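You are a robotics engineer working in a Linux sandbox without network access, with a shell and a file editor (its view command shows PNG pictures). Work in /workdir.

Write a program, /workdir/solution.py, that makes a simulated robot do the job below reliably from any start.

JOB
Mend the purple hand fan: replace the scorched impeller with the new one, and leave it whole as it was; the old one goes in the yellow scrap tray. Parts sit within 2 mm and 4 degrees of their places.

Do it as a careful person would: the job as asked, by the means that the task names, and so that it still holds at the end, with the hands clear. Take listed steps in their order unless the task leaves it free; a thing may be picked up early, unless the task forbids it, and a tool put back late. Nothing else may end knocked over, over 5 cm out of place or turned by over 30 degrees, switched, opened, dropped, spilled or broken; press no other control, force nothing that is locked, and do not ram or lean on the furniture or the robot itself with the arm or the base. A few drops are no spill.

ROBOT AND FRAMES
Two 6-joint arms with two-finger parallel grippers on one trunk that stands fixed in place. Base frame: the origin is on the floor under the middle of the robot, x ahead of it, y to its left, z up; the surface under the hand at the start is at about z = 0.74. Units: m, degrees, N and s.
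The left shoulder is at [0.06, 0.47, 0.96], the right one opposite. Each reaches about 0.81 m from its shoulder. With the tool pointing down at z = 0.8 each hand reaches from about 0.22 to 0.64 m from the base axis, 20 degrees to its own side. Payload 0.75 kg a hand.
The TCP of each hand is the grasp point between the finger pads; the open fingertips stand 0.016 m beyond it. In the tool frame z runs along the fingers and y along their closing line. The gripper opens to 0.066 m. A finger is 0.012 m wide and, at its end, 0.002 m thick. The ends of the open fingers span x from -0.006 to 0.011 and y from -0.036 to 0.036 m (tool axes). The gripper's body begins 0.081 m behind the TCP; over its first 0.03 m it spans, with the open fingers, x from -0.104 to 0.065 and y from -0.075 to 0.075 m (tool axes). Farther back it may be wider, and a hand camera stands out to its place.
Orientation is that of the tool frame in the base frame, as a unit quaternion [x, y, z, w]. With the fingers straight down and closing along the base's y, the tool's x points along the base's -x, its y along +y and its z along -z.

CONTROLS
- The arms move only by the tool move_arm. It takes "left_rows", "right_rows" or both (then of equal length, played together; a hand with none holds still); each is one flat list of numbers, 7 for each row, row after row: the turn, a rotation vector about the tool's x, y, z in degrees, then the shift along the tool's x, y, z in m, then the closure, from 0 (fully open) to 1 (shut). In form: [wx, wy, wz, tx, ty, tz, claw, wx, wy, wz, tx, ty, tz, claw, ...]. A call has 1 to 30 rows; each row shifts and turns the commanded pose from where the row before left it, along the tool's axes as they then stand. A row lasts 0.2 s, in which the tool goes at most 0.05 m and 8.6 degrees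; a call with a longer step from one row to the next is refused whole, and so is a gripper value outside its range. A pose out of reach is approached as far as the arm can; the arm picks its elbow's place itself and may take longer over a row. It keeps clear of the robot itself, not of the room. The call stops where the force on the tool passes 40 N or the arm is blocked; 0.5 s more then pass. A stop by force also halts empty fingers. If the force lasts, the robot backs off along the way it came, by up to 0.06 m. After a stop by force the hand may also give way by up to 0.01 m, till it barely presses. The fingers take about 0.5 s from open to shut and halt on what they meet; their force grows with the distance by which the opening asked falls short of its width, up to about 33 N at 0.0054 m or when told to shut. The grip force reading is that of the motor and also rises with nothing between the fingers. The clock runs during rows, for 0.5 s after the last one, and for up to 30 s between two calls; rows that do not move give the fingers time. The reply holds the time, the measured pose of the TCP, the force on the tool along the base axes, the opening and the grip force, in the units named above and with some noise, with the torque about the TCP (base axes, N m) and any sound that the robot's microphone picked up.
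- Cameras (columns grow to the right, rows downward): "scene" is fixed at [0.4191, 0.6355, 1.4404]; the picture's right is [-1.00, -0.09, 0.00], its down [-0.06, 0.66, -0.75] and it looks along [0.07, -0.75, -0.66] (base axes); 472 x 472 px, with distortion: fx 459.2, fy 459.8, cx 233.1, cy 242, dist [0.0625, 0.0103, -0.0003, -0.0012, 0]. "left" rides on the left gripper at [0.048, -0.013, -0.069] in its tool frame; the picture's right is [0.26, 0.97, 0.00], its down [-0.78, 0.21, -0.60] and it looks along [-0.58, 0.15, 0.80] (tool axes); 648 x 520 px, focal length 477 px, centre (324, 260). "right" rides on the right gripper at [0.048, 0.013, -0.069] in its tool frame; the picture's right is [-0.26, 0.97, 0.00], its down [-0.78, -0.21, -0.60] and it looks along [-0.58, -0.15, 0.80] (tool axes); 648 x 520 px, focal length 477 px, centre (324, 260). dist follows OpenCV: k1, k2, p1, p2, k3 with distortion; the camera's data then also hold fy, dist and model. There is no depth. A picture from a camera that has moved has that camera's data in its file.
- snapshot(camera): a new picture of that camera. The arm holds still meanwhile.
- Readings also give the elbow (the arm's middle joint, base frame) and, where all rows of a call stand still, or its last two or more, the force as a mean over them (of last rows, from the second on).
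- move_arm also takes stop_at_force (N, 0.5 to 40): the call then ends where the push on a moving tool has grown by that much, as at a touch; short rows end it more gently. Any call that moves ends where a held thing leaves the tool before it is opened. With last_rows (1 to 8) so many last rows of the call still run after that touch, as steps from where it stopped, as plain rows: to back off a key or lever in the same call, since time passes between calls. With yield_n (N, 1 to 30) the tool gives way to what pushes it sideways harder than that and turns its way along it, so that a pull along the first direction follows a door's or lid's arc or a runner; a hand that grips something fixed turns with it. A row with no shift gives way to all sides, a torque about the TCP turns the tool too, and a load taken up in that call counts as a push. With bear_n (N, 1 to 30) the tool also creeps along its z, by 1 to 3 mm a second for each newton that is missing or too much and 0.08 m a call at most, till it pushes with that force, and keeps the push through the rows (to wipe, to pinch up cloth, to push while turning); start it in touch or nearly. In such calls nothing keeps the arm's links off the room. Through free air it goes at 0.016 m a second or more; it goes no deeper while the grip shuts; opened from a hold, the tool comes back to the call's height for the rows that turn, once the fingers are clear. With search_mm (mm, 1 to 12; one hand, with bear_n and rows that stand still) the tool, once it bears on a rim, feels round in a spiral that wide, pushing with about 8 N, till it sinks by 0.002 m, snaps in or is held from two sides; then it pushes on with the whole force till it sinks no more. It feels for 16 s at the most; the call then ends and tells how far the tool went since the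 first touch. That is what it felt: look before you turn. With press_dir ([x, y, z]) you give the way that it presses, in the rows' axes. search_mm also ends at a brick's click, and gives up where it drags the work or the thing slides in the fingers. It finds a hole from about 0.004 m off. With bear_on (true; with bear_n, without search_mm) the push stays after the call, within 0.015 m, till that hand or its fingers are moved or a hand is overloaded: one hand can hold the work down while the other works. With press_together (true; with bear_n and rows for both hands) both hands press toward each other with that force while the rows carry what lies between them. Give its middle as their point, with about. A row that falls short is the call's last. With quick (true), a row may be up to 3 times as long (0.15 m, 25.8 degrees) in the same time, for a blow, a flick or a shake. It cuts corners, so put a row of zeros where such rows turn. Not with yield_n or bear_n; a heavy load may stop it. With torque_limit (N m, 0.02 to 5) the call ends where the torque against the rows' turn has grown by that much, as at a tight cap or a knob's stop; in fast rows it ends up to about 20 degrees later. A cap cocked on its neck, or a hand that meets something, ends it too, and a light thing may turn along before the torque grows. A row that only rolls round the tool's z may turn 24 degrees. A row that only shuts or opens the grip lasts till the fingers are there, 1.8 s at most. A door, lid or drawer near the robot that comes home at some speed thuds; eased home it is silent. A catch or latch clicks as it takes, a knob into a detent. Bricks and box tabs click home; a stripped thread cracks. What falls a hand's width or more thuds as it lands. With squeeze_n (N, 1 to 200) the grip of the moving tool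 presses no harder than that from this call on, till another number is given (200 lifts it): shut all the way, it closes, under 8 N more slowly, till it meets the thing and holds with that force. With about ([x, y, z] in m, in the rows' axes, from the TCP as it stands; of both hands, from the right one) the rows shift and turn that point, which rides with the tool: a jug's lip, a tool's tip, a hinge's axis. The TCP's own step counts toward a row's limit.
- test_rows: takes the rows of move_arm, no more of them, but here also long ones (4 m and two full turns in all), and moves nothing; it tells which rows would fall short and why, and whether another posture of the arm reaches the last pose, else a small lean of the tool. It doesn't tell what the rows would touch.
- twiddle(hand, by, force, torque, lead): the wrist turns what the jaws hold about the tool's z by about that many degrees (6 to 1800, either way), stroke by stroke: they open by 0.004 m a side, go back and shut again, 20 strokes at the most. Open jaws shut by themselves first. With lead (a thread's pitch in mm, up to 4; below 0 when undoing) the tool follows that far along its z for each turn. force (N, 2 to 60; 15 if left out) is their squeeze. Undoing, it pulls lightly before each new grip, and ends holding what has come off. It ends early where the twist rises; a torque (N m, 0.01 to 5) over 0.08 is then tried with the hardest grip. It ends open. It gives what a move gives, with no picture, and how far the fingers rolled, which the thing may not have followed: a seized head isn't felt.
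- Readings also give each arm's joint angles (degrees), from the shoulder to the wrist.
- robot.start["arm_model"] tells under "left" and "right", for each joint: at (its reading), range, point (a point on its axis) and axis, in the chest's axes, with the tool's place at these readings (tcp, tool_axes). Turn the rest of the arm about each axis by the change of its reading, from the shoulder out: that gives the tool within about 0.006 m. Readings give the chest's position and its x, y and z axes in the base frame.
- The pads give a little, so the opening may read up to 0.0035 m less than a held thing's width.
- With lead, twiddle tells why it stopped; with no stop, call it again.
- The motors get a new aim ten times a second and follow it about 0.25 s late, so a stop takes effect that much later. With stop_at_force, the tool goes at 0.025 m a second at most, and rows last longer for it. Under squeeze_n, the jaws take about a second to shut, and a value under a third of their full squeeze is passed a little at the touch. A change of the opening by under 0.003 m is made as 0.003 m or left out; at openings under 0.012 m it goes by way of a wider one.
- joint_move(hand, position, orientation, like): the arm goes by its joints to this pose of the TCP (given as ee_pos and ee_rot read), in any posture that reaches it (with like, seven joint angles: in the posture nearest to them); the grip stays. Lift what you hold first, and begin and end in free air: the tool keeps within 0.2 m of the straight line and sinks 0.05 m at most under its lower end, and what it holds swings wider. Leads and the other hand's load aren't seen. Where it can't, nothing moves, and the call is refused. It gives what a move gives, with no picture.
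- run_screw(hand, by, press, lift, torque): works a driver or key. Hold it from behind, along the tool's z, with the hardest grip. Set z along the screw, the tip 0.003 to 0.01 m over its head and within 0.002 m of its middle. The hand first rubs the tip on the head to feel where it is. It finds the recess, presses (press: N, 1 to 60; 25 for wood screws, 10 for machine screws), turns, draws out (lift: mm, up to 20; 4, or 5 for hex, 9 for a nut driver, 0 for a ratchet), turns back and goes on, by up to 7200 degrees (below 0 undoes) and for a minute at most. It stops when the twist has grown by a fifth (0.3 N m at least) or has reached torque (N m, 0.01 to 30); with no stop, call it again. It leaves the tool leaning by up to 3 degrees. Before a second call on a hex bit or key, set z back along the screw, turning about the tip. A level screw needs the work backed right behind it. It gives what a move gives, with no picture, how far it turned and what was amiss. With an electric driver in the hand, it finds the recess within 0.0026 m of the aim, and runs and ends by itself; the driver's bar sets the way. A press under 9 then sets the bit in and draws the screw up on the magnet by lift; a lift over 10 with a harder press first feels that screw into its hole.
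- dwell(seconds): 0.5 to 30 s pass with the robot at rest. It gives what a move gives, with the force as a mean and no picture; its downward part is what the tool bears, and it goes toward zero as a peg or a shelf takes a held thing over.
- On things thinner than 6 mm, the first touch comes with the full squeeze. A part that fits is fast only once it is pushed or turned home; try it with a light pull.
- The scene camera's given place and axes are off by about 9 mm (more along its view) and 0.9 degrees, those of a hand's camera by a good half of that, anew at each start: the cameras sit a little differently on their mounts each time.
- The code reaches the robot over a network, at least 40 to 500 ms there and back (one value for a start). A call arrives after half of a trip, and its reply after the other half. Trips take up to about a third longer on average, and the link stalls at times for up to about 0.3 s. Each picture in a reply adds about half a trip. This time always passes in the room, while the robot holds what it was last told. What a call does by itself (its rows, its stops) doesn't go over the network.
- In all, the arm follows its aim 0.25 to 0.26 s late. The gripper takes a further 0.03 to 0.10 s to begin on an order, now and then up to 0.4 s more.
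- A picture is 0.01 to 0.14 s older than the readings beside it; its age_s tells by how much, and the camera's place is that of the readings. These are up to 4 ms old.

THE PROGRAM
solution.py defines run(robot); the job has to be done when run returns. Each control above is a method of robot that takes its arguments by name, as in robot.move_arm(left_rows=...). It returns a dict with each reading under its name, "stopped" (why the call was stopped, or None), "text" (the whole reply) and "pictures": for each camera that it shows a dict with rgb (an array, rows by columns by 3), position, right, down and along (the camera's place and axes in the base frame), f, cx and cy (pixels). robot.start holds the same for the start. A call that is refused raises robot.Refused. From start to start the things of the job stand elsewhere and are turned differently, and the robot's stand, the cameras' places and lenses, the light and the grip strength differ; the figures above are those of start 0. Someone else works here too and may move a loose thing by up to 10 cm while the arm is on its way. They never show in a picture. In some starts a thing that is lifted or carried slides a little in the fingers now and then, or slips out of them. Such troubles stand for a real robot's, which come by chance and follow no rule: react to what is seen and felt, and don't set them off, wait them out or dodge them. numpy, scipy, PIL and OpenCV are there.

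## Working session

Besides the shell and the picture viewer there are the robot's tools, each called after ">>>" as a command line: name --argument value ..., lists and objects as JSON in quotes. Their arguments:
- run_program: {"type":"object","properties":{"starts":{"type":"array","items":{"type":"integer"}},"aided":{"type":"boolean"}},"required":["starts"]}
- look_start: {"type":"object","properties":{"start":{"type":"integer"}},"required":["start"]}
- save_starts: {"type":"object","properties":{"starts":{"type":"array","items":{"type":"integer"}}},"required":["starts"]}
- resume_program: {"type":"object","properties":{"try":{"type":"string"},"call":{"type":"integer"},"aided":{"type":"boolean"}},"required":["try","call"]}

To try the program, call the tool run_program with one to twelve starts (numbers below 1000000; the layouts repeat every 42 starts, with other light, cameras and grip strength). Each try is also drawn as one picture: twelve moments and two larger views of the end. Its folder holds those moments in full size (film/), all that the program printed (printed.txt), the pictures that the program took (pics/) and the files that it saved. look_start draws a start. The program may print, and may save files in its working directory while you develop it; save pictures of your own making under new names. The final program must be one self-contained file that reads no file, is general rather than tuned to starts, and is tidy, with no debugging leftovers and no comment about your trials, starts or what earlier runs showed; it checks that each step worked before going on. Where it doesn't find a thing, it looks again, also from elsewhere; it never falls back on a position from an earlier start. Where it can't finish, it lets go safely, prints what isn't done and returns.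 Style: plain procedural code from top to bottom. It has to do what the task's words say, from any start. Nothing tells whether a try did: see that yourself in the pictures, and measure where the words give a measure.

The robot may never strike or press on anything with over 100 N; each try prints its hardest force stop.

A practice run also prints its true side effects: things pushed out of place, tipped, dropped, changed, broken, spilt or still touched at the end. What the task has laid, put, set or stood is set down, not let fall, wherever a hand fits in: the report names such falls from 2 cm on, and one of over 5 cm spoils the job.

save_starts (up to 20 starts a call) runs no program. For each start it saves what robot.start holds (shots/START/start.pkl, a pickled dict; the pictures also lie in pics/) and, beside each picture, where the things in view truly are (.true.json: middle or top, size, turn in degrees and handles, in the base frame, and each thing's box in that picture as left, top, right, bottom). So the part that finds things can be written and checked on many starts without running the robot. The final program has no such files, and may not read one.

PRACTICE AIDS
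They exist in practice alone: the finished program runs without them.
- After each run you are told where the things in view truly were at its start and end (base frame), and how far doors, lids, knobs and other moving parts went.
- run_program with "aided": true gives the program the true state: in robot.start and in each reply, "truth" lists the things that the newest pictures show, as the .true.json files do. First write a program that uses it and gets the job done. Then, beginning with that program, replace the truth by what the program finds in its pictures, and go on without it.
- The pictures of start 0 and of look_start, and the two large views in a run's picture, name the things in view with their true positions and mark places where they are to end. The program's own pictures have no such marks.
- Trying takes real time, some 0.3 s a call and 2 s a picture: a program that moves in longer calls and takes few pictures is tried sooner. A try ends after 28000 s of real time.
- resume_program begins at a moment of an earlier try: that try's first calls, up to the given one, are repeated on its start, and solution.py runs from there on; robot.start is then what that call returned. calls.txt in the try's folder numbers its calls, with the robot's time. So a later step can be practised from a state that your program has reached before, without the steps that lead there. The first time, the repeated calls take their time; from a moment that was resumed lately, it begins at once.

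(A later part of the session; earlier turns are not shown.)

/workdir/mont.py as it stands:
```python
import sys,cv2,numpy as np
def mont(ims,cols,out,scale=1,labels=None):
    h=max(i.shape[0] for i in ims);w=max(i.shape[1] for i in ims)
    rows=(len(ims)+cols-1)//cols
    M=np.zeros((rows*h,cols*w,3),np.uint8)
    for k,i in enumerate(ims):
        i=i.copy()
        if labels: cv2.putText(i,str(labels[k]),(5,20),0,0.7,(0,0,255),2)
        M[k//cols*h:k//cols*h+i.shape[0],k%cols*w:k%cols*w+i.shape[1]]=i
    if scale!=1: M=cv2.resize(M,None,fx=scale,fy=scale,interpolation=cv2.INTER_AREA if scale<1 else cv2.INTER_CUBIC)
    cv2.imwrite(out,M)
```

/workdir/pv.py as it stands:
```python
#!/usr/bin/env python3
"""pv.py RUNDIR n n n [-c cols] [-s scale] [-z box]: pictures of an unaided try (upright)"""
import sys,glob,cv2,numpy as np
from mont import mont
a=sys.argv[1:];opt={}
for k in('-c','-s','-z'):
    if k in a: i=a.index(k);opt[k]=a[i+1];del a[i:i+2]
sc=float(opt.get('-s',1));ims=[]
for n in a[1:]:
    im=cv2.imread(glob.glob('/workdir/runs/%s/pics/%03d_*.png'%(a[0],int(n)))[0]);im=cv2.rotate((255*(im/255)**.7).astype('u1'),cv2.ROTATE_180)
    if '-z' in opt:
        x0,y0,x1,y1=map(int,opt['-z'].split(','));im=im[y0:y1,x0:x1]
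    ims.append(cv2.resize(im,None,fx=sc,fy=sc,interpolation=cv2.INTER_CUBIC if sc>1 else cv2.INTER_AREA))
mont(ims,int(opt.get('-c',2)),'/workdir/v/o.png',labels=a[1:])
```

View /workdir/v/o.png

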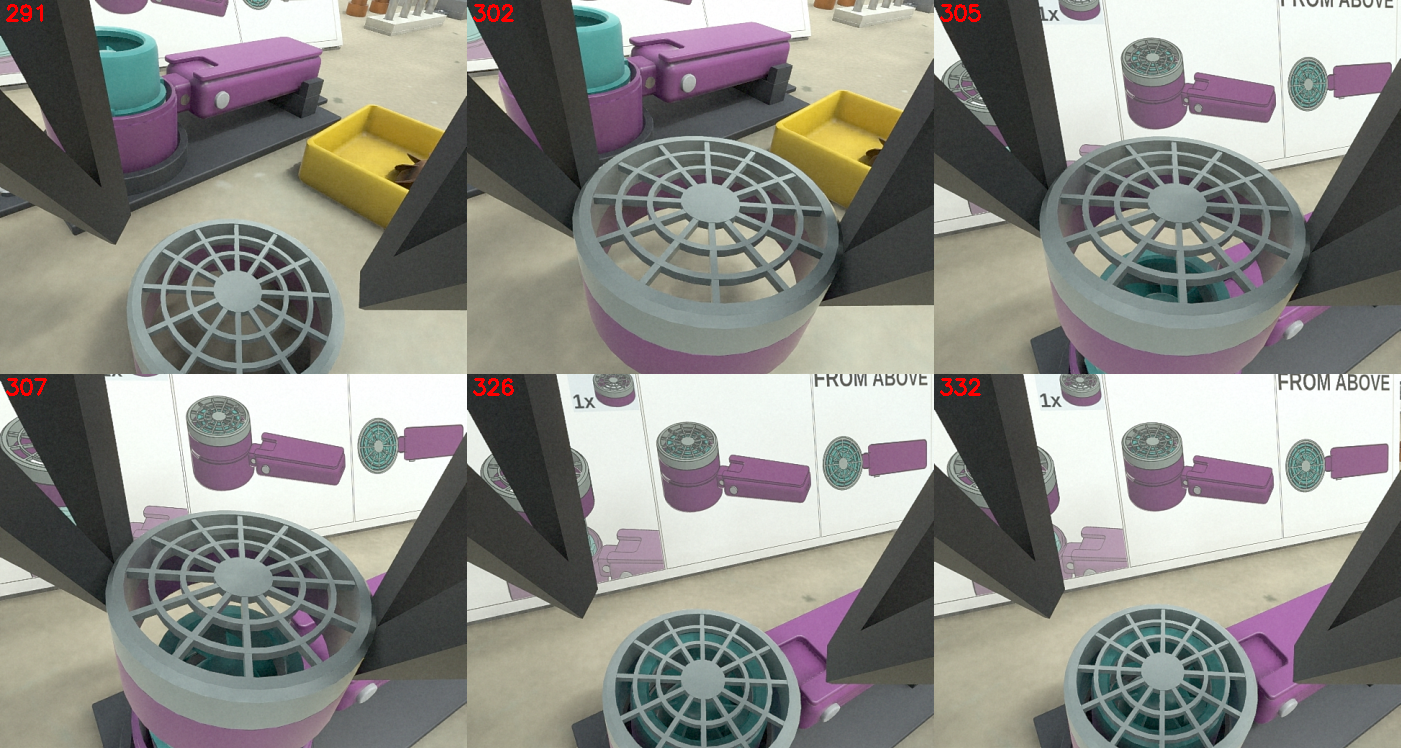

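```bash
cd /workdir; python3 - <<'E'
import glob,cv2,numpy as np
from mont import mont
for d in('032_start157','033_start163'):
    print(d,[f.split('/')[-1][:5] for f in sorted(glob.glob('runs/%s/pics/*.png'%d))][22:44])
E
./pv.py 032_start157 $(ls runs/032_start157/pics/*.png | sed -n 27,34p | xargs -n1 basename | cut -c1-3) -c 8 -s 0.3; cp v/o.png v/o1.png; ./pv.py 033_start163 $(ls runs/033_start163/pics/*.png | sed -n 34,41p | xargs -n1 basename | cut -c1-3) -c 8 -s 0.3; python3 -c "
import cv2,numpy as np
cv2.imwrite('/workdir/v/o.png',np.vstack([cv2.imread('/workdir/v/o1.png'),cv2.imread('/workdir/v/o.png')]))"; cmp solution.py v/solution_031.py && cmp solution.py runs/033_start179/solution.py && echo same
```

```text
032_start157 ['113_l', '124_l', '132_l', '136_l', '159_l', '162_l', '165_l', '172_l', '175_l', '180_l', '182_l', '192_l', '196_l', '198_l', '206_l', '209_l', '220_l', '222_l', '238_l', '241_l', '244_l', '246_l']
033_start163 ['124_l', '136_l', '145_l', '158_l', '161_r', '165_l', '169_r', '172_r', '180_r', '183_r', '185_r', '201_r', '204_l', '208_l', '215_l', '217_l', '220_l', '223_l', '229_l', '234_l', '236_l', '257_l']
same
```

View /workdir/v/o.png

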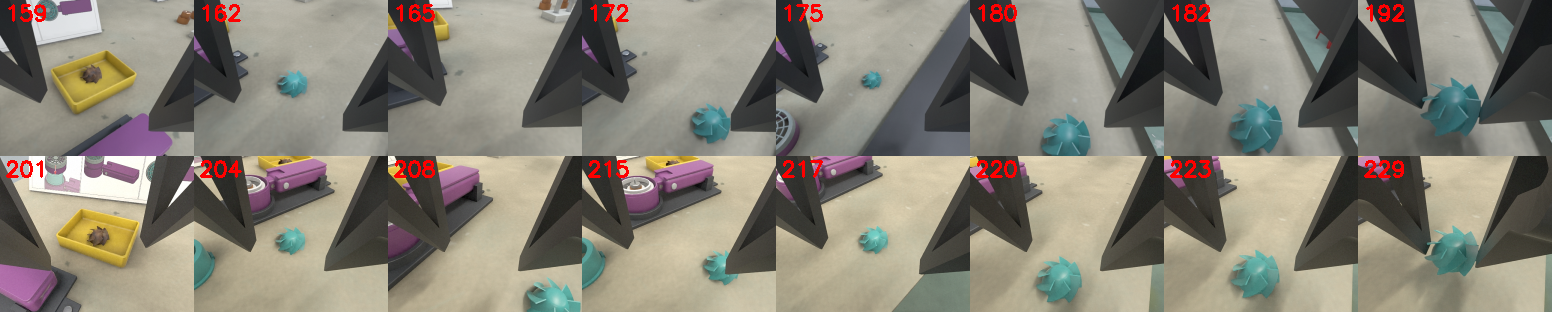

